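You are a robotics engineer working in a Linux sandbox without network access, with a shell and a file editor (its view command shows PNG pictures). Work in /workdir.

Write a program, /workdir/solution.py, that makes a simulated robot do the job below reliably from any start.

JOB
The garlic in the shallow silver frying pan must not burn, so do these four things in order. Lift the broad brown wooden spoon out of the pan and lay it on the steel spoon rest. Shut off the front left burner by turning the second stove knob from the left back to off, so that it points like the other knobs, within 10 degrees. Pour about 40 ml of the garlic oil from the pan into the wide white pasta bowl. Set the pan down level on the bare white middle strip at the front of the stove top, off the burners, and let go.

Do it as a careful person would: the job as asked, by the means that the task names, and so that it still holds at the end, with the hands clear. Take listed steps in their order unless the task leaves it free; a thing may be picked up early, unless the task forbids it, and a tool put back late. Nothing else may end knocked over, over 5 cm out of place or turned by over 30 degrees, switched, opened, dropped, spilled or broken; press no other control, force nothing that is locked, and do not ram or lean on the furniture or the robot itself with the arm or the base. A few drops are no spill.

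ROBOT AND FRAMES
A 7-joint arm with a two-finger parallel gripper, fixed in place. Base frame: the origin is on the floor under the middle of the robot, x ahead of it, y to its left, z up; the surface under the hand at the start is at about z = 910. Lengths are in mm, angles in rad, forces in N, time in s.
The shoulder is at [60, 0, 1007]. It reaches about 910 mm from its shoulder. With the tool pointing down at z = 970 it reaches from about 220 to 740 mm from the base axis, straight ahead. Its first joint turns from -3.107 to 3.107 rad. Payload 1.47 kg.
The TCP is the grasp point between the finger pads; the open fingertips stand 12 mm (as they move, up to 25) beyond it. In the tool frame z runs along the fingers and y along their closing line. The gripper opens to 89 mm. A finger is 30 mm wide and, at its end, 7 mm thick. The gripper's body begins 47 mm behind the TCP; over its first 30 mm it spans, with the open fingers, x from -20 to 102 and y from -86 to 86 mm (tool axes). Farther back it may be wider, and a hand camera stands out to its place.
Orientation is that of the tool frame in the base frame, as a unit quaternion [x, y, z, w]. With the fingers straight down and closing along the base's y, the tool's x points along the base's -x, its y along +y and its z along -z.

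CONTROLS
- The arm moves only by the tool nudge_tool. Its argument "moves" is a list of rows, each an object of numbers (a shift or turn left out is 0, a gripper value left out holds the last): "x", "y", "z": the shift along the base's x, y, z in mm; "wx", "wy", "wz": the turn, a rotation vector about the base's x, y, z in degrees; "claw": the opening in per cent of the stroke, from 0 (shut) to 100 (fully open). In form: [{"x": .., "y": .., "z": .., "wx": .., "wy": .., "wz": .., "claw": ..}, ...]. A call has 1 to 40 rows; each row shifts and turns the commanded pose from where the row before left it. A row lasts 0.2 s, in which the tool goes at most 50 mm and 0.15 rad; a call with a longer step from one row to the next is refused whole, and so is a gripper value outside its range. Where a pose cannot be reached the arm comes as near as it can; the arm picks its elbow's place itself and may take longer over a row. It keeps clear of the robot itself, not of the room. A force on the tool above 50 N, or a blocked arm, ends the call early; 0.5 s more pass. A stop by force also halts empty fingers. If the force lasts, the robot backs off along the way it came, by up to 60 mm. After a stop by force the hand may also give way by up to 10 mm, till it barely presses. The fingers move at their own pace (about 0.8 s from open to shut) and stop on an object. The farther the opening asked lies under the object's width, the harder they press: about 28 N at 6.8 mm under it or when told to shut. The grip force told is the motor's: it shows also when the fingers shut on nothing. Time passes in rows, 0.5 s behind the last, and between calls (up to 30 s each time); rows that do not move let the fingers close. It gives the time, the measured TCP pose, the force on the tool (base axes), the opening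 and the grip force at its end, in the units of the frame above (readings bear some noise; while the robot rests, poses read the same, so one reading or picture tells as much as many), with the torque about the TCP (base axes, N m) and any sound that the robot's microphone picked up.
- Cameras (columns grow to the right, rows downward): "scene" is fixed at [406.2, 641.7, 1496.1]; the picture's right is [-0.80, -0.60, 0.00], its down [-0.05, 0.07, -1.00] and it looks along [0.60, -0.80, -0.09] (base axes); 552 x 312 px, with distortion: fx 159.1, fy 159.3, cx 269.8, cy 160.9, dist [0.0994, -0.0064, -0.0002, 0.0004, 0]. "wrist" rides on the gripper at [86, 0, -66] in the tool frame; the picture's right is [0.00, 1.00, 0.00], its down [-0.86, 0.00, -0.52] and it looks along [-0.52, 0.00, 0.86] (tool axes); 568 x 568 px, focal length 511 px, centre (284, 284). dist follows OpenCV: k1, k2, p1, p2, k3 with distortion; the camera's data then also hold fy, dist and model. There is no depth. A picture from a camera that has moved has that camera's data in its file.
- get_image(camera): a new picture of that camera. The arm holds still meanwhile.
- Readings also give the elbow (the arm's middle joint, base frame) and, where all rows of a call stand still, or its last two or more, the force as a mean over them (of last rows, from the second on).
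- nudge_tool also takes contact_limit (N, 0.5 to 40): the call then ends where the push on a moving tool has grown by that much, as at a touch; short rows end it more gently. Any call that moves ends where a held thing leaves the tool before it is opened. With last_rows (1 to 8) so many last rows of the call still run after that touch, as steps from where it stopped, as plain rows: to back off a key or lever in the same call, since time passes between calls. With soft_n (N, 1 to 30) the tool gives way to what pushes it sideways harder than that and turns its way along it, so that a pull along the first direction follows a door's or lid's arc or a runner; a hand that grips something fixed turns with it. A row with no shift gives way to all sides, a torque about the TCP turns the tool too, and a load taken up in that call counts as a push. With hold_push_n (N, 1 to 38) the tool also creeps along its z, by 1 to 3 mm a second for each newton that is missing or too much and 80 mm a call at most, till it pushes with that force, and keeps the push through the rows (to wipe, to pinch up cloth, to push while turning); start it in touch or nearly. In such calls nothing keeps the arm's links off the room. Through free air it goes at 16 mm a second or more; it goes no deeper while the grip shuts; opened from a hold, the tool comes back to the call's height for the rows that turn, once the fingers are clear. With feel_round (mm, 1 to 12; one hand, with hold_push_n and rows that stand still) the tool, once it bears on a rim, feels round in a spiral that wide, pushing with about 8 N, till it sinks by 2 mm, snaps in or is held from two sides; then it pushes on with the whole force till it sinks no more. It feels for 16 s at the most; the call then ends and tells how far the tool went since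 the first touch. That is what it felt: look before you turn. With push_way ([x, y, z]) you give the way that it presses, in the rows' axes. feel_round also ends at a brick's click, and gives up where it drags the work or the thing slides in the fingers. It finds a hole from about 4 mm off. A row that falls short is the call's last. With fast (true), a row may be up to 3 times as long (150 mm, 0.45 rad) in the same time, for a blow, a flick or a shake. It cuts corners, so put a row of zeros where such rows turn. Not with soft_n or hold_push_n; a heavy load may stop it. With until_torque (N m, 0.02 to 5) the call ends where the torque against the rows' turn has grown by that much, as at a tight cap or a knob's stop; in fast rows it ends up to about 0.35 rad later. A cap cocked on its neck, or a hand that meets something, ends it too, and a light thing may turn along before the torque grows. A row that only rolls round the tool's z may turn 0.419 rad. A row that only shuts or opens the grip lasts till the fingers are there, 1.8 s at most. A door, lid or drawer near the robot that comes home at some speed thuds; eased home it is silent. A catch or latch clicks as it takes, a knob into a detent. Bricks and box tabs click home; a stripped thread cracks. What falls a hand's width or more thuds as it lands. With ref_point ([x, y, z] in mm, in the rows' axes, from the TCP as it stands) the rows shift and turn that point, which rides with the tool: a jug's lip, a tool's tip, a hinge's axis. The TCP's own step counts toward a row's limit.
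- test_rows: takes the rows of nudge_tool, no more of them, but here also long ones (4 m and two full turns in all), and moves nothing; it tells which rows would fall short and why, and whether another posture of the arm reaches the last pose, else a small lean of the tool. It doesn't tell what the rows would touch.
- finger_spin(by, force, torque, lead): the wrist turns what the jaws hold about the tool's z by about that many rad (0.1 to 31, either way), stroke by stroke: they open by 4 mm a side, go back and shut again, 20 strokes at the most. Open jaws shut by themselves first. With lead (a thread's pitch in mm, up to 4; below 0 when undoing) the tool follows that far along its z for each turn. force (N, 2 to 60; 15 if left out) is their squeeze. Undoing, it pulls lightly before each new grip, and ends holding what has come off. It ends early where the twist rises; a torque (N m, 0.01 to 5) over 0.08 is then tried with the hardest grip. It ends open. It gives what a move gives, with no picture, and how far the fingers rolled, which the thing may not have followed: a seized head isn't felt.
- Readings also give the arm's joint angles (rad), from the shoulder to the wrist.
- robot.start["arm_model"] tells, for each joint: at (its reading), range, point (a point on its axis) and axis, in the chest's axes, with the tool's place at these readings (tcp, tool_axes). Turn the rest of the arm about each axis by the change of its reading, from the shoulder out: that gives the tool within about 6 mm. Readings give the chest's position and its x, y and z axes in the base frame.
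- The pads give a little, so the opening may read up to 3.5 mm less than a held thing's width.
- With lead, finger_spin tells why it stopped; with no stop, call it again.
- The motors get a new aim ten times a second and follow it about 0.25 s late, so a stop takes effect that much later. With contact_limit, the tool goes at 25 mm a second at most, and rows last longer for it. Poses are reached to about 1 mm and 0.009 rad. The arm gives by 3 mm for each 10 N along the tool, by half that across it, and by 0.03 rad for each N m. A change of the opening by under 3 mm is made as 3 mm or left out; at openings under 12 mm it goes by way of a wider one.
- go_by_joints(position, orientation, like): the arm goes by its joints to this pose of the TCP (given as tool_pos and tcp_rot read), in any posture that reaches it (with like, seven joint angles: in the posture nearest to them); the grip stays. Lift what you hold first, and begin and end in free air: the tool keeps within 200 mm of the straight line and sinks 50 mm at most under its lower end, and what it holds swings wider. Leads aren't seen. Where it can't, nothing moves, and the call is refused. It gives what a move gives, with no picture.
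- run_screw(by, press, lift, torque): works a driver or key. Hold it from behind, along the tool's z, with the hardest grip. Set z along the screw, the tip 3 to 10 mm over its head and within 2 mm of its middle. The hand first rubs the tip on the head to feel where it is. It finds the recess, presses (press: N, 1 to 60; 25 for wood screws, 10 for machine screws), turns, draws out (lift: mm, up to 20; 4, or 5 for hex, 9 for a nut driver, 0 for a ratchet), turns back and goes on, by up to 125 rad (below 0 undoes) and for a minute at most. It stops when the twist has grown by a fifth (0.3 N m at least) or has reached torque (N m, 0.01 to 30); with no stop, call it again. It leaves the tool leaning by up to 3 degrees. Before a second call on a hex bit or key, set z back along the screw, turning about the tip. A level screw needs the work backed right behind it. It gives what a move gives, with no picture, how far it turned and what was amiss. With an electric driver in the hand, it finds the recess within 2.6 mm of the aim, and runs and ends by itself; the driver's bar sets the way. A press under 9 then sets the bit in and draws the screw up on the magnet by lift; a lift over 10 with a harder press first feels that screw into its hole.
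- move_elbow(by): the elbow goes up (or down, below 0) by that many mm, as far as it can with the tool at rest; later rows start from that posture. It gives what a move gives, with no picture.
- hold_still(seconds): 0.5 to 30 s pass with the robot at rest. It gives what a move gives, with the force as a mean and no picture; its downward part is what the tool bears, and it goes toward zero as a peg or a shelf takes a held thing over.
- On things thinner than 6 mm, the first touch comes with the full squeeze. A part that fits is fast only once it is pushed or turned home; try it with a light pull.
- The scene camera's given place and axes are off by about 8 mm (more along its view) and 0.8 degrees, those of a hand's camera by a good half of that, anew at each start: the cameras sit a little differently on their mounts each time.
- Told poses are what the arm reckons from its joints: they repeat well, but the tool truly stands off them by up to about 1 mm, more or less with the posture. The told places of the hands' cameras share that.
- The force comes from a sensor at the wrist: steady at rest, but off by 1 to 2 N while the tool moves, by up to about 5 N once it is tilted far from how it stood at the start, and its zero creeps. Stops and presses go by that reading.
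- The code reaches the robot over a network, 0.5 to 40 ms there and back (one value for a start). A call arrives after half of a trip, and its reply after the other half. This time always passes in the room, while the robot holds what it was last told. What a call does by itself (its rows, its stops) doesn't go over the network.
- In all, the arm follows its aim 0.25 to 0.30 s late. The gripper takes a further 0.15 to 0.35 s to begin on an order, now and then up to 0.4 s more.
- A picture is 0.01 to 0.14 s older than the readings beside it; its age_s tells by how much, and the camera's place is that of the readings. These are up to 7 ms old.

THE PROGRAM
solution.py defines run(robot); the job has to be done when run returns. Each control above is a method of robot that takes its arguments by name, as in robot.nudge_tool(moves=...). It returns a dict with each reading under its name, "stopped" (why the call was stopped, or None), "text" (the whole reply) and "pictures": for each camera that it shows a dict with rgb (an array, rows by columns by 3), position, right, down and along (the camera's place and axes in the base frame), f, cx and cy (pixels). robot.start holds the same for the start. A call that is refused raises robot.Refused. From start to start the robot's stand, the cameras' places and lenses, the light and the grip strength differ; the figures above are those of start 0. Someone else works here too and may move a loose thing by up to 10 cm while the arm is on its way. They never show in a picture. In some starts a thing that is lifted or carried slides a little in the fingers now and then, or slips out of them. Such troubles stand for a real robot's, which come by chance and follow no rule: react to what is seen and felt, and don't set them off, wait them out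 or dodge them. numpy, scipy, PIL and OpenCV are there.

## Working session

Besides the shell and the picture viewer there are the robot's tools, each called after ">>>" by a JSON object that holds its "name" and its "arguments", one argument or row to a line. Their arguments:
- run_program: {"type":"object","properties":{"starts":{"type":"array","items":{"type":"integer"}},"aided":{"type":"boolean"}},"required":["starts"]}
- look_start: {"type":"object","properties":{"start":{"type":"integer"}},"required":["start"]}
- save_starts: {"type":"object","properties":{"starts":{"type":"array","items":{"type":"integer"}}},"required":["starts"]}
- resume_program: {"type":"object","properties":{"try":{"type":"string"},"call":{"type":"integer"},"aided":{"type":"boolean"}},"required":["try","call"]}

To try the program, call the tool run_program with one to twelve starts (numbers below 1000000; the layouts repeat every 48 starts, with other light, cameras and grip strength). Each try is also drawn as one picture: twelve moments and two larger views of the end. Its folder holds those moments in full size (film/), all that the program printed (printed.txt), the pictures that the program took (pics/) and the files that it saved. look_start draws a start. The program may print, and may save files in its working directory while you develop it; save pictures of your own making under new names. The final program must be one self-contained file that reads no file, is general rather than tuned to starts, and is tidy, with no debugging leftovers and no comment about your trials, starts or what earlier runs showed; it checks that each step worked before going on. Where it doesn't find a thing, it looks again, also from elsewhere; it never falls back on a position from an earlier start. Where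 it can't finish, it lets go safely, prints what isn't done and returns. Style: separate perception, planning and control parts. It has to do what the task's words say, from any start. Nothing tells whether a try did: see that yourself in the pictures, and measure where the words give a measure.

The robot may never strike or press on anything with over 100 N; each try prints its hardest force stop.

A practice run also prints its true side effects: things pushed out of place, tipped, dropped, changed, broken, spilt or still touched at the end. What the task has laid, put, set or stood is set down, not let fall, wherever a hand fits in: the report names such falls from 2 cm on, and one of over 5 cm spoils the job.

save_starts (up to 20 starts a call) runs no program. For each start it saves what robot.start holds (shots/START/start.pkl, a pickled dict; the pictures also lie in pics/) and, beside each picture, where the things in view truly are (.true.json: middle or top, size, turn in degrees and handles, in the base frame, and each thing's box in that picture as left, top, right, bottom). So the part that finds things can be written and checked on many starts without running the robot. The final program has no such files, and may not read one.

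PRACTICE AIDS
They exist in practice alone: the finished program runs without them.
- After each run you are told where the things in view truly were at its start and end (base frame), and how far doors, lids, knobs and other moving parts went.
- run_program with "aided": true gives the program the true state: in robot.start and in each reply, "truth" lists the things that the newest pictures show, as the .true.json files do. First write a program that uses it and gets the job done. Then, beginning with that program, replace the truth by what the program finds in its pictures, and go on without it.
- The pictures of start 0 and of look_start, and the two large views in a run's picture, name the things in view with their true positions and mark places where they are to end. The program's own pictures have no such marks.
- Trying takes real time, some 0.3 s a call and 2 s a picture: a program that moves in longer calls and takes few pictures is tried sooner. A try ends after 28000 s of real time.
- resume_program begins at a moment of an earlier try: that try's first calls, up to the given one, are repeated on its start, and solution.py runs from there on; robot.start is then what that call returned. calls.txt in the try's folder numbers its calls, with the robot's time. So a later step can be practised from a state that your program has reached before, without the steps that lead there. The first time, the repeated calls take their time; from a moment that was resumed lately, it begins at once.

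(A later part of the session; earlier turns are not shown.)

```bash
cd /workdir/dev; cat src/c3_find.py src/c4_follow.py; cat tail_log.py; cat h.py | head -80; python3 build.py log
```

```text
# ======================================================================== perception: finding things

def brightest_bearing(picture):
    """Azimuth of the whitest area at counter height within reach, from the scene camera's picture."""
    azimuths = np.arange(-180.0, 180.0)
    ground = np.array([[heading(azimuth) * r for azimuth in azimuths] for r in range(380, 800, 10)]) + Z * SURFACE_Z
    local = (ground - picture["position"]) @ np.column_stack([picture[k] for k in ("right", "down", "along")])
    flat = local[..., :2] / np.maximum(local[..., 2:], 1.0)
    square = np.minimum((flat ** 2).sum(-1, keepdims=True), 5.0)
    k1, k2 = picture.get("dist", (0.0, 0.0))[:2]
    pixels = flat * (1 + k1 * square + k2 * square ** 2) * picture["f"] + [picture["cx"], picture["cy"]]
    whiteness = cv2.remap(picture["rgb"].min(2), np.clip(pixels, -9, 9999).astype(np.float32), None, cv2.INTER_LINEAR)
    whitest = (whiteness >= np.percentile(whiteness, 96)).sum(0).astype(float)
    return azimuths[gaussian_filter1d(whitest, 25, mode="wrap").argmax()]


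def confirmed(views, outline, pose, least):
    """The pose if enough of the outline lies on edges there, else None."""
    share, count = support(views, outline, pose)
    return pose if share >= least and count >= len(outline.points) / 4 else None


def find_oil(views, height):
    """The middle of the largest patch of oil at this height, or None."""
    xs = np.arange(-950.0, 951.0, 10.0)
    flat = [view.flatten(view.oil, Pose(Z * height), xs, xs) for view in views]
    shares = sum(oil * valid for oil, valid in flat) / np.maximum(sum(valid for _, valid in flat), 1)
    shares = cv2.GaussianBlur(shares, (0, 0), 5)
    row, column = np.unravel_index(shares.argmax(), shares.shape)
    return np.array([xs[column], xs[row], height]) if shares.max() > 0.3 else None


def find_stove(views):
    """The stove's frame: origin in the middle of the top's front edge, x out of the front, y to the user's right."""
    oil = find_oil(views, SURFACE_Z + GRATE_HEIGHT)
    if oil is None:
        return None
    facing_the_robot = Pose.of((0, 0, 0), np.degrees(np.arctan2(-oil[1], -oil[0])))
    under_the_pan = facing_the_robot.pinned(PAN_BURNER, search(views, PAN_RIM, Pose(oil), 80, 5).p)
    fits = [search(views, STOVE, under_the_pan, radius, step, np.arange(-70, 71, 2), PAN_BURNER)
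            for radius, step in ((20, 4), (120, 10))]
    return confirmed(views, STOVE, best_of(views, STOVE, fits), 0.22)


def refine_stove(views, stove):
    stove = search(views, STOVE, stove, 130, 5, np.arange(-4, 4.1), np.array([-150.0, 0.0, 0.0]))
    return confirmed(views, STOVE, stove, 0.38)


def find_rest(views, stove):
    """The spoon rest: origin under its curled end, x away from its dish."""
    middle = np.array([-120.0, 0.0, 0.0])
    bare = [view.without_wood() for view in views]
    rest = search(bare, REST, stove.pinned(middle, stove([-390, 0, 0])), 130, 6.5, np.arange(-40, 41, 5), middle)
    return confirmed(bare, REST, rest, 0.35)


def find_bowl(views, stove):
    """The bowl: origin in the middle of its foot."""
    return confirmed(views, BOWL, search(views, BOWL, Pose(stove(BOWL_BURNER)), 132, 6), 0.3)


def find_pan(views, stove, near=PAN_BURNER):
    """The pan, level on a grate or perhaps leaning on the strip: origin mid-bottom, x along the handle."""
    along, aside, _ = stove.inverse()(search(views, PAN_RIM, stove @ Pose(near), 126, 6).p)
    height, lean = (0.0, 4) if abs(aside) < 70 else (GRATE_HEIGHT, 0)
    rim = search(views, PAN_RIM, stove @ Pose((along, aside, height)), 24, 4)
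    rim = fit(views, PAN_RIM, rim, (4, 4, lean, lean, lean, 0), (14, 9, 6, 4, 3, 2))
    bare = [view.without_wood() for view in views]
    pan = search(bare, PAN_HANDLE, rim, 0, 1, np.arange(-30, 111, 1.5))
    pan = fit(bare, PAN, pan, (5, 5, 2, lean, lean, 3))
    return confirmed(bare, PAN_HANDLE, pan, 0.55) and confirmed(bare, PAN_RIM, pan, 0.33)


def wooden_points(views, stove):
    """The largest cluster of places over the stove that look wooden in every view that shows them."""
    grid = np.mgrid[-600:130:6, -400:401:6, 2:150:6]
    cells = np.indices(grid.shape[1:]).reshape(3, -1).T
    points = stove(grid.reshape(3, -1).T)
    votes = np.zeros(len(points), int)
    for view in views:
        pixels, _ = view.project(points)
        shown = view.shows(pixels)
        column, row = pixels[shown].round().astype(int).T
        votes[shown] = np.where(view.wood[row, column] > 0.5, votes[shown] + 1, -1)
        cells, points, votes = (part[votes >= 0] for part in (cells, points, votes))
    sure = votes >= min(3, len(views))
    filled = np.zeros(grid.shape[1:], bool)
    filled[tuple(cells[sure].T)] = True
    clusters = label(maximum_filter(filled, 7))[0][tuple(cells[sure].T)]
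    return points[sure][clusters == np.bincount(clusters, minlength=1).argmax()]


def find_spoon(views, stove):
    """The spoon: origin in its middle, x towards the handle's end, z out of the side that lies up."""
    points = wooden_points(views, stove)
    if len(points) < 40:
        return None
    middle = points.mean(0)
    along = np.linalg.svd(points - middle, full_matrices=False)[2][0]
    along *= np.sign((((points - middle) @ along) ** 3).sum())
    ends = np.percentile((points - middle) @ along, (0.3, 99.7))
    level = Pose.of(middle, Pose(R=axes(Z, along)).yaw, np.degrees(np.arcsin(along[2])))
    wooden = [view.painted(view.wood) for view in views]
    guesses = [level @ Pose.of((at, 0, 0), roll=roll) for at in ends + (150, -150) for roll in (0, 180)]
    spoon = best_fit(wooden, SPOON, guesses, (20, 10, 10, 8, 6, 6), (24, 14, 8, 5, 3))
    return confirmed(views, SPOON, fit(views, SPOON, spoon, (2, 2, 2, 3, 1, 1), (3, 2, 2)), 0.3)


def knob_frame(stove, place, angle=0.0):
    """A knob's frame: z along its axis, x towards its mark, which is so far anticlockwise from straight up."""
    out = stove.R[:, 0]
    return Pose(place, axes(out, spin(out, angle) @ Z))


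def knob_angle(knob):
    """How far the knob's bar is turned anticlockwise from upright, which is off."""
    return (np.degrees(np.arctan2(-knob.R[2, 1], knob.R[2, 0])) + 12) % 180 - 12


def find_second_knob(views, stove):
    """The place of the second knob from the left, if the panel's left end and the pair of knobs there show."""
    if not any(view.shows(view.project(stove([0, -335, PANEL_Z]))[0]) for view in views):
        return None
    ys, zs = np.arange(-370.0, 100.0, 3.0), PANEL_Z + np.arange(-15.0, 16.0, 3.0)
    shifts = np.stack(np.meshgrid([0.0], ys, zs), -1)[:, 0] @ stove.R.T
    scores = coverage(views, KNOB_SKIRT, knob_frame(stove, stove.p), shifts.reshape(-1, 3)).reshape(len(ys), -1)
    places = stove.p + shifts[(scores == maximum_filter(scores, 21)) & (scores > 0.55 * scores.max())]
    return places[1] if len(places) > 1 and 80 < np.linalg.norm(places[1] - places[0]) < 125 else None


def find_knob(views, stove, place):
    knob = search(views, KNOB_SKIRT, knob_frame(stove, place), 21, 3)
    stripes = np.stack(np.meshgrid(np.arange(7.0, 16.0), [-3.2, 0.0, 3.2], [23.0]), -1)[:, :, 0]

    def marked(pose):
        left, middle, right = sum(view.read(view.smooth, view.project(pose(stripes))[0]).mean(2) for view in views)
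        return np.mean(middle - np.maximum(left, right))

    knob = max((knob @ Pose.of((0, 0, out), turn) for turn in range(0, 360, 3) for out in (-4, 0, 4)), key=marked)
    return confirmed(views, KNOB, fit(views, KNOB, knob, (4, 4, 4, 0, 0, 8), (6, 4, 3, 2, 2)), 0.4)


# ======================================================================== perception: following and measuring

def spoon_still_at(view, spoon):
    return confirmed([view], SPOON, fit([view], SPOON, spoon, (3, 3, 2, 2, 1, 1)), 0.4)


def spoon_near(views, spoon):
    spoon = search(views, SPOON, spoon, 40, 5, np.arange(-12, 13, 3))
    return confirmed(views, SPOON, fit(views, SPOON, spoon, (3, 3, 6, 5, 3, 1)), 0.4)


def spoon_sag(view, gripped):
    """By how much at least the held spoon's tip hangs lower than it was gripped. Only its handle shows."""
    guesses = [gripped @ Pose.of((0, 0, 0), pitch=droop).pinned(SPOON_GRIP_AT, SPOON_GRIP_AT - (2, 0, lower))
               for droop in (0, 6, 12, 18, 26) for lower in (1, 12)]
    spoon = best_fit([view], SPOON, guesses, (1, 1, 5, 1, 3, 1), (12, 8, 5, 3, 2), SPOON_GRIP_AT)
    if confirmed([view], SPOON, spoon, 0.55) is None:
        return 0.0
    return max(0.0, -gripped.inverse()(spoon(SPOON_TIP))[2] - 18)


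def rest_still_at(view, rest):
    bare = [view.without_wood()]
    guesses = [rest @ Pose((along, aside, 0)) for along in (-4, 0, 4) for aside in (-4, 0, 4)]
    return confirmed(bare, REST, best_fit(bare, REST, guesses, (2, 2, 1, 0, 0, 1), (5, 3, 2)), 0.3)


def pan_still_at(views, pan):
    """The standing pan as it shows from beside its handle."""
    pan = fit(views, PAN_FROM_THE_SIDE, pan, (2, 2, 1.5, 0, 0, 0.7), pivot=PAN_GRIP_AT)
    return confirmed(views, PAN_FROM_THE_SIDE, pan, 0.42)


def pan_in_hand(view, seated, slid):
    """The held pan, and how far it has slid from where a fresh grip seats it."""
    def slide(pose):
        return seated.inverse()(pose(PAN_GRIP_AT))[0] - PAN_GRIP_AT[0]

    fits = [fit([view], PAN_FROM_THE_SIDE, seated @ Pose((slid + more) * PAN_SLIDE_WAY), (3, 3, 2, 1, 1.5, 1),
                (14, 9, 6, 4, 3, 2), PAN_GRIP_AT) for more in range(-16, 9, 4)]
    pan = max(fits, key=lambda pose: support([view], PAN_FROM_THE_SIDE, pose)[0] - 0.01 * abs(slide(pose) - slid))
    if confirmed([view], PAN_FROM_THE_SIDE, pan, 0.45) is None:
        return seated @ Pose(slid * PAN_SLIDE_WAY), slid
    return pan, slide(pan)


def oil_in_bowl(view, guesses):
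    """Millilitres in the bowl, by how high the pool stands on the far wall, or by how much floor a patch covers."""
    bowl = best_fit([view], BOWL, guesses, (6, 6, 6, 1, 1, 0), (10, 6, 4, 3, 2, 2), Z * BOWL_HEIGHT)
    sight = (bowl.p - view.camera.p) @ bowl.R
    spokes = np.array([heading(np.degrees(np.arctan2(sight[1], sight[0])) + turn) for turn in range(-60, 61, 3)])

    def sampled(image, radii, heights):
        return view.read(image, view.project(bowl(spokes[:, None] * radii[:, None] + Z * heights[:, None]))[0])

    radii = np.sqrt(np.linspace(200, 2000, 20))
    covered = sampled(view.oil, radii, np.full(len(radii), BOWL_FLOOR)).mean()
    heights = np.arange(2.0, 22.0, 0.05)
    red, _, blue = np.median(sampled(view.smooth, 41.5 + 0.95 * heights, heights), axis=0).T
    if blue[:30].mean() / red[:30].mean() > 0.8 * blue[-60:].mean() / red[-60:].mean():
        return FLOOR_ML * covered
    edge = 60 + gaussian_filter1d(blue, 5, order=1)[60:].argmax()
    pale_meniscus = blue[edge - 20] > 0.3 * blue[-60:].mean()
    return max(POOL_ML_PER_MM * (heights[edge] - BOWL_FLOOR - MENISCUS * pale_meniscus), FLOOR_ML * covered)


import pickle,sys
_rec=[]; _log=[]; _last={}
def _L(*a): _log.append('%.1f '%_last.get('t',0)+' '.join(str(x) for x in a))
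_note=Arm.note
def note(s,r):
    _last.update(r); st=_note(s,r); _last.setdefault('Q',[]).append(r['joint angles'])
    _last.setdefault('C',[]).append((r['t'],s.pose.p,s.pose.R,r['ft_force'],r['moment'],r['gripper_width'],len(_rec),r['joint angles'],_last.pop('J',0)))
    if st: _L('STOP',st[:70],np.round(s.force,1))
    if r.get('sound') or 'hear' in r.get('text','') or 'sound' in r.get('text',''): _L('SOUND',[l for l in r['text'].splitlines() if 'sound' in l or 'hear' in l])
    return st
Arm.note=note
_see=Lookout.see
def see(s):
    v=_see(s); f=sys._getframe(1); tag=f.f_code.co_name+'<'+f.f_back.f_code.co_name
    _rec.append(dict(tag=tag,pic=v.picture,tool=(v.tool.p,v.tool.R),w=v.jaw_width,t=s.arm.time,seat=(s.seat.p,s.seat.R),truth=_last.get('truth',[]),F=_last['ft_force'],M=_last['moment'])); return v
Lookout.see=see
_conf=confirmed
def confirmed(views,outline,pose,least):
    r=_conf(views,outline,pose,least); sh,n=support(views,outline,pose); name=[k for k,v in globals().items() if v is outline][0]
    _L('#%d'%(len(_rec)-1),sys._getframe(1).f_code.co_name,name,'%.2f/%.2f'%(sh,least),n,'OK' if r else 'NO',np.round(pose.p,1),'%.1f %.1f %.1f'%(pose.yaw,pose.pitch,pose.lean),'w',_last['gripper_width'],'fz',_last['ft_force'][2]); return r
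def _wrap(n):
    f=globals()[n]
    def g(*a,**k):
        r=f(*a,**k); _L(n,np.round(r,1),[x for x in a if isinstance(x,float)]); return r
    globals()[n]=g
for n in ('oil_in_bowl','next_tilt','brightest_bearing','spoon_sag'): _wrap(n)
_run=run
def run(robot):
    orig=robot.go_by_joints
    class RB:
        Refused=robot.Refused; start=robot.start
        def __getattr__(s,n): return getattr(robot,n)
        def go_by_joints(s,**k):
            try: r=orig(**k); _last['J']=1; return r
            except robot.Refused as e: _L('REFUSED',str(e)[:100]); raise
    try: _run(RB())
    finally:
        Q=np.array(_last['Q']); _L('joints',Q.min(0).round(1),Q.max(0).round(1))
        pickle.dump(_last['C'],open('calls.pkl','wb')); pickle.dump(_rec,open('rec.pkl','wb')); open('log.txt','w').write('\n'.join(_log)+'\n')
import sys,glob,pickle,time,os; sys.path.insert(0,'/workdir/dev')
from mont import mont
for f in sorted(glob.glob('/workdir/dev/src/*.py')): exec(compile(open(f).read(),f,'exec'))
np.set_printoptions(precision=1,suppress=True,linewidth=200)
class Run:
    def __init__(s,name,recal=False):
        s.name=name; s.dir=glob.glob(f'/workdir/runs/{name}*')[0]; s.rec=pickle.load(open(s.dir+'/rec.pkl','rb')); s.v=[]
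        if 'seat' in s.rec[-1] and not recal: pickle.dump(s.rec[-1]['seat'],open(s.dir+'/seat.pkl','wb'))
        if recal or not os.path.exists(s.dir+'/seat.pkl'):
            seat=camera_seat([View(r['pic'],Pose(*r['tool']),r['w'],Pose()) for r in s.rec if r['tag'][:4] in('scan','surv') or r['tag'].endswith('survey')]); pickle.dump((seat.p,seat.R),open(s.dir+'/seat.pkl','wb'))
        s.seat=Pose(*pickle.load(open(s.dir+'/seat.pkl','rb'))); known={}
        for r in s.rec:
            v=View(r['pic'],Pose(*r['tool']),r['w'],s.seat); v.tag=r['tag']; v.r=r; known.update({t['name']:t for t in r.get('truth',[])}); v.T=dict(known); s.v.append(v)
    def get(s,*tags): return [v for v in s.v if any(v.tag.startswith(t) for t in tags)]
def t_stove(v): return Pose.of(np.array(v.T['stove middle strip']['top'])+[0,128,0],90)
def t_pan(v):
    t=v.T['frying pan']; c=np.array(t['centre']); h=np.array(t['handles'][0])-c
    return Pose.of(c,t['yaw'],0 if t['tilt']==0 else np.degrees(np.arcsin(h[2]/np.linalg.norm(h)))-10.9).pinned(np.array([101.5,0,44]),c)
def t_spoon(v):
    t=v.T['wooden spoon']; return Pose.of(t['centre'],t['yaw'],t['tilt'])@Pose((0,-4.5,0))
def t_rest(v):
    t=v.T['spoon rest']; return Pose.of(np.array(t['centre'])*[1,1,0]+Z*914+heading(t['yaw']+180)*122,t['yaw']+180)
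def t_bowl(v): return Pose(np.array(v.T['pasta bowl']['centre'])*[1,1,0]+Z*934)
def overlay(v,pts,s=1,crop=None,col=(255,255,0),px=None,gain=False):
    im=v.rgb[...,::-1]
    if gain: im=(255*np.sqrt(im/255)).astype(np.uint8)
    im=cv2.resize(im,None,fx=s,fy=s,interpolation=cv2.INTER_CUBIC)
    for P,c in ([(v.project(p)[0],col) for p in pts]+list(px or [])):
        for p in (P+0.5)*s:
            if np.abs(p).max()<5000: cv2.circle(im,(int(p[0]),int(p[1])),1 if s>1 else 0,c,-1)
    if crop: im=im[crop[1]*s:crop[3]*s,crop[0]*s:crop[2]*s]
    return im
OLD=['044_start5','045_start2','045_start3','045_start7','045_start8','045_start9','045_start1']; NEW=[f'046_start{n}' for n in range(12,17)]
LAY=[(281,-435),(281,-535),(331,-435),(381,-485),(331,-485)]
def lay(name):
    n=int(name.split('start')[1]); o=np.r_[LAY[n%48%5],914.0]
    c=o+[127,6,0]; pan=Pose.of((0,0,0),152).pinned(np.array([101.5,0,0]),c).shifted(20*Z)
    return dict(stove=Pose.of(o+[0,128,0],90),pan=pan,bowl=Pose(o+[-219,-34,20]),rest=Pose.of(o+[-29,-276,0]+heading(89)*122,89))
def reseat(V,seat):
    for v in V: v.camera=v.told@seat
1389 lines
```

>>> {"name": "run_program", "arguments": {
  "starts": [106,111,105,109,110],
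  "aided": true
}}

```text
start 106: the program ran to its end; ended at 184 s after 128 calls; force stops 0; side effects: none; picture: runs/051_start106/film.png
truly, at the start (base frame, mm): wooden spoon middle [369.0, -452.0, 985.0], turned 147.0 degrees; spoon rest middle [252.0, -711.0, 930.0], turned -91.0 degrees; front left burner knob middle [485.0, -303.0, 838.0], turned to 90.0 degrees (shut 0.0, open 165.0); frying pan middle [408.0, -429.0, 978.0], turned 152.0 degrees; pasta bowl middle [62.0, -469.0, 956.0], turned 180.0 degrees; stove middle strip top [281.0, -435.0, 914.0], turned 180.0 degrees; burner grate middle [62.0, -473.0, 922.0], turned 180.0 degrees; oven knob middle [283.0, -303.0, 838.0], turned to 0.0 degrees (shut 0.0, open 265.0); front right burner knob middle [81.0, -303.0, 838.0], turned to 0.0 degrees (shut 0.0, open 165.0); stock pot lid middle [62.0, -699.0, 1094.0], turned -90.0 degrees
truly, at the end (base frame, mm): wooden spoon middle [240.0, -705.0, 944.0], turned 94.0 degrees; spoon rest middle [252.0, -711.0, 930.0], turned -91.0 degrees; front left burner knob middle [485.0, -303.0, 838.0], turned to -0.0 degrees (shut 0.0, open 165.0); frying pan middle [230.0, -327.0, 958.0], turned 122.0 degrees; pasta bowl middle [62.0, -469.0, 956.0], turned 180.0 degrees; stove middle strip top [281.0, -435.0, 914.0], turned 180.0 degrees; oven knob middle [283.0, -303.0, 838.0], turned to 0.0 degrees (shut 0.0, open 265.0)
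truly, parts that move: front left burner knob turns from 0 (shut) to 165 (open) degrees: 90 at the start, -0 to 92 on the way, -0 at the end; oven knob turns from 0 (shut) to 265 (open) degrees: 0 at the start, 0 to 0 on the way, 0 at the end; front right burner knob turns from 0 (shut) to 165 (open) degrees: 0 at the start, 0 to 0 on the way, 0 at the end; back left burner knob turns from 0 (shut) to 165 (open) degrees: 0 at the start, 0 to 0 on the way, 0 at the end; oven door turns from 0 (shut) to 88 (open) degrees: -0 at the start, -0 to -0 on the way, -0 at the end; back right burner knob turns from 0 (shut) to 165 (open) degrees: 0 at the start, 0 to 0 on the way, 0 at the end
Done: the spoon lies on its rest
Done: the knob points 1 degrees from off
Done: the bowl holds about 42 ml
Done: the pan stands on the strip

start 111: the program ran to its end; ended at 192 s after 128 calls; force stops 0; side effects: none; picture: runs/051_start111/film.png
truly, at the start (base frame, mm): wooden spoon middle [369.0, -452.0, 985.0], turned 147.0 degrees; spoon rest middle [252.0, -711.0, 930.0], turned -91.0 degrees; front left burner knob middle [485.0, -303.0, 838.0], turned to 90.0 degrees (shut 0.0, open 165.0); frying pan middle [408.0, -429.0, 978.0], turned 152.0 degrees; pasta bowl middle [62.0, -469.0, 956.0], turned 180.0 degrees; stove middle strip top [281.0, -435.0, 914.0], turned 180.0 degrees; burner grate middle [62.0, -473.0, 922.0], turned 180.0 degrees; back right burner knob middle [-19.0, -303.0, 838.0], turned to 0.0 degrees (shut 0.0, open 165.0); front right burner knob middle [81.0, -303.0, 838.0], turned to 0.0 degrees (shut 0.0, open 165.0); stock pot lid middle [62.0, -699.0, 1094.0], turned -90.0 degrees
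truly, at the end (base frame, mm): wooden spoon middle [240.0, -706.0, 944.0], turned 94.0 degrees; spoon rest middle [252.0, -711.0, 930.0], turned -91.0 degrees; front left burner knob middle [485.0, -303.0, 838.0], turned to 0.0 degrees (shut 0.0, open 165.0); frying pan middle [229.0, -328.0, 958.0], turned 122.0 degrees; pasta bowl middle [62.0, -469.0, 956.0], turned 180.0 degrees; stove middle strip top [281.0, -435.0, 914.0], turned 180.0 degrees; oven knob middle [283.0, -303.0, 838.0], turned to 0.0 degrees (shut 0.0, open 265.0)
truly, parts that move: front left burner knob turns from 0 (shut) to 165 (open) degrees: 90 at the start, -0 to 92.9 on the way, 0 at the end; back right burner knob turns from 0 (shut) to 165 (open) degrees: 0 at the start, 0 to 0 on the way, 0 at the end; front right burner knob turns from 0 (shut) to 165 (open) degrees: 0 at the start, 0 to 0 on the way, 0 at the end; oven knob turns from 0 (shut) to 265 (open) degrees: 0 at the start, 0 to 0 on the way, 0 at the end; back left burner knob turns from 0 (shut) to 165 (open) degrees: 0 at the start, 0 to 0 on the way, 0 at the end; oven door turns from 0 (shut) to 88 (open) degrees: -0 at the start, -0 to -0 on the way, -0 at the end
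Done: the spoon lies on its rest
Done: the knob points 2 degrees from off
Done: the bowl holds about 41 ml
Done: the pan stands on the strip

start 105: the program ran to its end; ended at 196 s after 128 calls; force stops 0; side effects: none; picture: runs/051_start105/film.png
truly, at the start (base frame, mm): wooden spoon middle [419.0, -502.0, 985.0], turned 147.0 degrees; spoon rest middle [302.0, -761.0, 930.0], turned -91.0 degrees; front left burner knob middle [535.0, -353.0, 838.0], turned to 90.0 degrees (shut 0.0, open 165.0); frying pan middle [458.0, -479.0, 978.0], turned 152.0 degrees; pasta bowl middle [112.0, -519.0, 956.0], turned 180.0 degrees; stove middle strip top [331.0, -485.0, 914.0], turned 180.0 degrees
truly, at the end (base frame, mm): wooden spoon middle [289.0, -753.0, 944.0], turned 94.0 degrees; spoon rest middle [302.0, -761.0, 930.0], turned -91.0 degrees; front left burner knob middle [535.0, -353.0, 838.0], turned to -0.0 degrees (shut 0.0, open 165.0); frying pan middle [286.0, -373.0, 958.0], turned 121.0 degrees; pasta bowl middle [112.0, -519.0, 956.0], turned 180.0 degrees; stove middle strip top [331.0, -485.0, 914.0], turned 180.0 degrees; oven knob middle [333.0, -353.0, 838.0], turned to 0.0 degrees (shut 0.0, open 265.0)
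truly, parts that move: front left burner knob turns from 0 (shut) to 165 (open) degrees: 90 at the start, -0 to 91.4 on the way, -0 at the end; oven knob turns from 0 (shut) to 265 (open) degrees: 0 at the start, 0 to 0 on the way, 0 at the end; back left burner knob turns from 0 (shut) to 165 (open) degrees: 0 at the start, 0 to 0 on the way, 0 at the end; front right burner knob turns from 0 (shut) to 165 (open) degrees: 0 at the start, 0 to 0 on the way, 0 at the end; back right burner knob turns from 0 (shut) to 165 (open) degrees: 0 at the start, 0 to 0 on the way, 0 at the end; oven door turns from 0 (shut) to 88 (open) degrees: -0 at the start, -0 to -0 on the way, -0 at the end
Done: the spoon lies on its rest
Done: the knob points 1 degrees from off
Done: the bowl holds about 46 ml
Done: the pan stands on the strip

start 109: the program ran to its end; ended at 226 s after 154 calls; force stops 0; side effects: none; picture: runs/051_start109/film.png
truly, at the start (base frame, mm): wooden spoon middle [469.0, -502.0, 985.0], turned 147.0 degrees; spoon rest middle [352.0, -761.0, 930.0], turned -91.0 degrees; front left burner knob middle [585.0, -353.0, 838.0], turned to 90.0 degrees (shut 0.0, open 165.0); frying pan middle [508.0, -479.0, 978.0], turned 152.0 degrees; pasta bowl middle [162.0, -519.0, 956.0], turned 180.0 degrees; stove middle strip top [381.0, -485.0, 914.0], turned 180.0 degrees
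truly, at the end (base frame, mm): wooden spoon middle [340.0, -752.0, 944.0], turned 94.0 degrees; spoon rest middle [352.0, -761.0, 930.0], turned -91.0 degrees; front left burner knob middle [585.0, -353.0, 838.0], turned to -0.0 degrees (shut 0.0, open 165.0); frying pan middle [329.0, -375.0, 958.0], turned 121.0 degrees; pasta bowl middle [162.0, -519.0, 956.0], turned 180.0 degrees; stove middle strip top [381.0, -485.0, 914.0], turned 180.0 degrees; oven knob middle [383.0, -353.0, 838.0], turned to 0.0 degrees (shut 0.0, open 265.0)
truly, parts that move: front left burner knob turns from 0 (shut) to 165 (open) degrees: 90 at the start, -0 to 91.9 on the way, -0 at the end; oven knob turns from 0 (shut) to 265 (open) degrees: 0 at the start, 0 to 0 on the way, 0 at the end; back left burner knob turns from 0 (shut) to 165 (open) degrees: 0 at the start, 0 to 0 on the way, 0 at the end; front right burner knob turns from 0 (shut) to 165 (open) degrees: 0 at the start, 0 to 0 on the way, 0 at the end; back right burner knob turns from 0 (shut) to 165 (open) degrees: 0 at the start, 0 to 0 on the way, 0 at the end; oven door turns from 0 (shut) to 88 (open) degrees: -0 at the start, -0 to -0 on the way, -0 at the end
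Trouble: stopped in row 7: the held thing left the tool; the commanded pose is now the measured one
Done: the spoon lies on its rest
Done: the knob points 1 degrees from off
Done: the bowl holds about 42 ml
Done: the pan stands on the strip

start 110: the program ran to its end; ended at 217 s after 151 calls; force stops 0; side effects: none; picture: runs/051_start110/film.png
truly, at the start (base frame, mm): wooden spoon middle [419.0, -502.0, 985.0], turned 147.0 degrees; spoon rest middle [302.0, -761.0, 930.0], turned -91.0 degrees; front left burner knob middle [535.0, -353.0, 838.0], turned to 90.0 degrees (shut 0.0, open 165.0); frying pan middle [458.0, -479.0, 978.0], turned 152.0 degrees; pasta bowl middle [112.0, -519.0, 956.0], turned 180.0 degrees; stove middle strip top [331.0, -485.0, 914.0], turned 180.0 degrees
truly, at the end (base frame, mm): wooden spoon middle [290.0, -754.0, 944.0], turned 94.0 degrees; spoon rest middle [302.0, -761.0, 930.0], turned -91.0 degrees; front left burner knob middle [535.0, -353.0, 838.0], turned to -0.0 degrees (shut 0.0, open 165.0); frying pan middle [282.0, -376.0, 958.0], turned 122.0 degrees; pasta bowl middle [112.0, -519.0, 956.0], turned 180.0 degrees; stove middle strip top [331.0, -485.0, 914.0], turned 180.0 degrees; oven knob middle [333.0, -353.0, 838.0], turned to 0.0 degrees (shut 0.0, open 265.0)
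truly, parts that move: front left burner knob turns from 0 (shut) to 165 (open) degrees: 90 at the start, -0 to 92.5 on the way, -0 at the end; hood light knob turns from 0 (shut) to 90 (open) degrees: 90 at the start, 90 to 90 on the way, 90 at the end; oven knob turns from 0 (shut) to 265 (open) degrees: 0 at the start, 0 to 0 on the way, 0 at the end; front right burner knob turns from 0 (shut) to 165 (open) degrees: 0 at the start, 0 to 0 on the way, 0 at the end; back left burner knob turns from 0 (shut) to 165 (open) degrees: 0 at the start, 0 to 0 on the way, 0 at the end; back right burner knob turns from 0 (shut) to 165 (open) degrees: 0 at the start, 0 to 0 on the way, 0 at the end; oven door turns from 0 (shut) to 88 (open) degrees: -0 at the start, -0 to -0 on the way, -0 at the end
Done: the spoon lies on its rest
Trouble: the knob does not show
Done: the knob points 1 degrees from off
Done: the bowl holds about 44 ml
Done: the pan stands on the strip
```

```bash
cd /workdir; head -60 runs/051_start109/log.txt | cut -c1-190; echo; grep -n -i "knob" runs/051_start110/log.txt | cut -c1-190
```

```text
0.0 brightest_bearing -75.0 []
5.9 #1 find_stove STOVE 0.50/0.22 317 OK [ 384.7 -359.7  914. ] 89.7 0.0 0.0 w 88.7 fz 2.2
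17.5 #6 refine_stove STOVE 0.61/0.38 904 OK [ 381.3 -355.6  914. ] 89.9 0.0 0.0 w 88.7 fz 3.6
17.5 #6 find_spoon SPOON 0.78/0.30 592 OK [ 471.8 -497.6  983.6] 146.9 17.6 17.6 w 88.7 fz 3.6
17.5 #6 find_rest REST 0.63/0.35 322 OK [ 354.5 -637.9  914. ] 89.1 0.0 0.0 w 88.7 fz 3.6
17.5 #6 find_pan PAN_HANDLE 0.84/0.55 269 OK [ 597.4 -526.8  933.2] 151.8 0.0 0.0 w 88.7 fz 3.6
17.5 #6 find_pan PAN_RIM 0.89/0.33 389 OK [ 597.4 -526.8  933.2] 151.8 0.0 0.0 w 88.7 fz 3.6
26.0 #7 spoon_still_at SPOON 0.75/0.40 155 OK [ 471.3 -498.1  984.5] 147.1 17.4 17.4 w 32.5 fz 2.2
35.4 STOP stopped in row 7: the held thing left the tool; the commanded pose is  [0.5 1.2 2.3]
55.6 #14 find_spoon SPOON 0.82/0.30 601 OK [ 466.3 -494.5  985.1] 160.6 17.9 17.9 w 88.7 fz 3.5
55.6 #14 find_rest REST 0.73/0.35 531 OK [ 354.5 -638.   914. ] 89.0 0.0 0.0 w 88.7 fz 3.5
55.6 #14 find_pan PAN_HANDLE 0.87/0.55 313 OK [ 597.2 -526.8  933.4] 151.8 0.0 0.0 w 88.7 fz 3.5
55.6 #14 find_pan PAN_RIM 0.87/0.33 439 OK [ 597.2 -526.8  933.4] 151.8 0.0 0.0 w 88.7 fz 3.5
63.5 #15 spoon_still_at SPOON 0.75/0.40 153 OK [ 465.7 -495.2  986.2] 160.7 17.8 17.8 w 32.0 fz 2.5
70.5 #16 spoon_sag SPOON 0.86/0.55 63 OK [ 465.8 -495.7 1050. ] 160.7 22.5 22.5 w 21.6 fz 1.7
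70.5 spoon_sag 0.0 []
73.9 #17 spoon_sag SPOON 0.85/0.55 66 OK [ 325.  -476.4 1040.2] 94.3 21.6 21.6 w 21.6 fz 0.9
73.9 spoon_sag 4.6 []
77.0 #18 spoon_sag SPOON 0.81/0.55 74 OK [ 345.5 -750.6  976.4] 94.2 16.5 16.5 w 21.2 fz 1.1
77.0 spoon_sag 22.2 []
77.0 #18 rest_still_at REST 0.61/0.30 56 OK [ 354.7 -638.6  914. ] 88.9 0.0 0.0 w 21.2 fz 1.1
78.7 #19 spoon_sag SPOON 0.81/0.55 67 OK [ 344.5 -751.2  964.3] 94.2 8.9 8.9 w 21.2 fz 1.7
78.7 spoon_sag 7.1 []
81.3 STOP stopped in row 10: the force on the tool changed by as much as was ask [0.4 0.5 3. ]
87.8 #20 spoon_near SPOON 0.79/0.40 164 OK [ 345.  -751.4  944.3] 94.5 2.7 2.8 w 88.4 fz 2.4
95.3 #22 find_knob KNOB 0.66/0.40 64 OK [ 584.  -356.9  839. ] -0.1 2.4 90.0 w 88.4 fz 4.9
97.3 #23 find_knob KNOB 0.67/0.40 128 OK [ 583.9 -357.9  838.7] -0.1 -2.0 90.0 w 27.2 fz 4.4
106.1 STOP stopped in row 19: the torque grew by the amount asked; the commanded  [1.6 1.8 4.2]
109.0 #24 find_knob KNOB 0.66/0.40 64 OK [ 584.9 -357.8  837.8] -0.1 88.8 90.0 w 32.5 fz 4.2
118.4 #27 find_bowl BOWL 0.94/0.30 135 OK [ 160.7 -519.1  934. ] 0.0 0.0 0.0 w 88.4 fz 2.5
118.4 #27 find_pan PAN_HANDLE 0.88/0.55 246 OK [ 596.5 -526.9  933.9] 151.7 0.0 0.0 w 88.4 fz 2.5
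118.4 #27 find_pan PAN_RIM 0.72/0.33 303 OK [ 596.5 -526.9  933.9] 151.7 0.0 0.0 w 88.4 fz 2.5
124.4 #28 pan_still_at PAN_FROM_THE_SIDE 0.62/0.42 215 OK [ 596.1 -527.1  934.9] 151.6 0.0 0.0 w 53.6 fz 3.6
126.6 #29 pan_still_at PAN_FROM_THE_SIDE 0.65/0.42 425 OK [ 595.9 -528.1  934.5] 151.0 0.0 0.0 w 53.6 fz 3.3
136.3 #30 pan_in_hand PAN_FROM_THE_SIDE 0.83/0.45 184 OK [ 596.2 -532.8  957.5] 150.5 -2.1 2.1 w 36.7 fz -7.0
138.9 #31 pan_in_hand PAN_FROM_THE_SIDE 0.81/0.45 185 OK [ 595.9 -515.5 1002.4] 150.9 -0.6 0.7 w 36.7 fz -6.8
143.5 #32 pan_in_hand PAN_FROM_THE_SIDE 0.84/0.45 187 OK [ 445.4 -511.1  984.1] 124.8 -0.1 0.3 w 36.7 fz -7.8
143.5 #32 find_bowl BOWL 0.48/0.30 118 OK [ 157.4 -520.5  934. ] 0.0 0.0 0.0 w 36.7 fz -7.8
143.5 oil_in_bowl 0.0 []
143.5 next_tilt 36.8 []
150.5 #33 pan_in_hand PAN_FROM_THE_SIDE 0.75/0.45 184 OK [ 132.9 -379.6 1028.5] 101.9 26.3 26.3 w 36.7 fz -9.4
152.6 #34 pan_in_hand PAN_FROM_THE_SIDE 0.78/0.45 184 OK [ 130.7 -384.5 1033.1] 101.7 31.7 31.7 w 36.7 fz -9.6
154.3 #35 pan_in_hand PAN_FROM_THE_SIDE 0.79/0.45 184 OK [ 132.  -385.2 1041.5] 101.9 35.2 35.2 w 36.7 fz -9.7
160.8 #36 pan_in_hand PAN_FROM_THE_SIDE 0.77/0.45 182 OK [ 135.1 -386.  1046.7] 102.1 36.6 36.6 w 36.7 fz -9.1
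162.8 #37 pan_in_hand PAN_FROM_THE_SIDE 0.77/0.45 184 OK [ 128.9 -378.7 1023. ] 101.6 27.2 27.2 w 36.7 fz -9.1
168.6 #38 pan_in_hand PAN_FROM_THE_SIDE 0.85/0.45 179 OK [ 401.2 -481.7 1015.9] 109.7 1.0 1.1 w 38.8 fz -8.3
171.4 #39 pan_in_hand PAN_FROM_THE_SIDE 0.83/0.45 182 OK [ 443.6 -510.5  985.7] 124.7 -0.4 0.7 w 38.8 fz -7.5
171.4 #39 find_bowl BOWL 0.52/0.30 118 OK [ 158.1 -520.5  934. ] 0.0 0.0 0.0 w 38.8 fz -7.5
171.4 oil_in_bowl 28.5 []
171.4 next_tilt 38.7 [np.float64(36.6305321775577), np.float64(28.519999999999715)]
178.5 #40 pan_in_hand PAN_FROM_THE_SIDE 0.76/0.45 179 OK [ 135.6 -381.1 1032.3] 102.5 25.2 25.2 w 38.8 fz -9.1
181.2 #41 pan_in_hand PAN_FROM_THE_SIDE 0.80/0.45 178 OK [ 129.4 -383.4 1034.8] 101.1 34.5 34.5 w 38.4 fz -9.5
183.0 #42 pan_in_hand PAN_FROM_THE_SIDE 0.80/0.45 177 OK [ 134.8 -388.  1048.7] 102.3 36.6 36.6 w 38.4 fz -9.3
189.6 #43 pan_in_hand PAN_FROM_THE_SIDE 0.80/0.45 178 OK [ 133.6 -387.4 1049. ] 102.3 38.8 38.8 w 38.4 fz -9.0
191.8 #44 pan_in_hand PAN_FROM_THE_SIDE 0.77/0.45 180 OK [ 128.4 -379.6 1024.8] 101.3 26.7 26.7 w 38.1 fz -8.7
197.6 #45 pan_in_hand PAN_FROM_THE_SIDE 0.80/0.45 174 OK [ 400.6 -483.8 1018.7] 109.5 -0.1 0.1 w 38.8 fz -8.4
200.4 #46 pan_in_hand PAN_FROM_THE_SIDE 0.82/0.45 174 OK [ 446.2 -509.9  985.7] 125.2 -0.3 0.3 w 38.8 fz -7.3
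200.4 #46 find_bowl BOWL 0.55/0.30 118 OK [ 158.5 -520.1  934. ] 0.0 0.0 0.0 w 38.8 fz -7.3
200.4 oil_in_bowl 42.3 []
203.5 #47 pan_in_hand PAN_FROM_THE_SIDE 0.84/0.45 173 OK [ 435.8 -462.2  946.1] 120.9 -1.8 4.2 w 38.8 fz -7.7

22:73.4 #20 find_knob KNOB 0.64/0.40 64 OK [ 534.7 -354.2  839.5] -0.3 1.8 90.0 w 88.8 fz 0.6
23:75.4 #21 find_knob KNOB 0.32/0.40 128 NO [ 538.4 -357.3  836.2] -0.3 14.2 90.0 w 26.5 fz 0.0
24:86.4 #23 find_knob KNOB 0.75/0.40 64 OK [ 534.7 -357.6  838.7] -0.3 0.0 90.0 w 88.8 fz 0.6
25:88.4 #24 find_knob KNOB 0.69/0.40 128 OK [ 534.4 -357.9  838.7] -0.3 -2.3 90.0 w 27.3 fz 0.1
27:100.2 #25 find_knob KNOB 0.62/0.40 64 OK [ 534.6 -358.4  838.4] -0.3 89.1 90.0 w 32.3 fz 0.2
```

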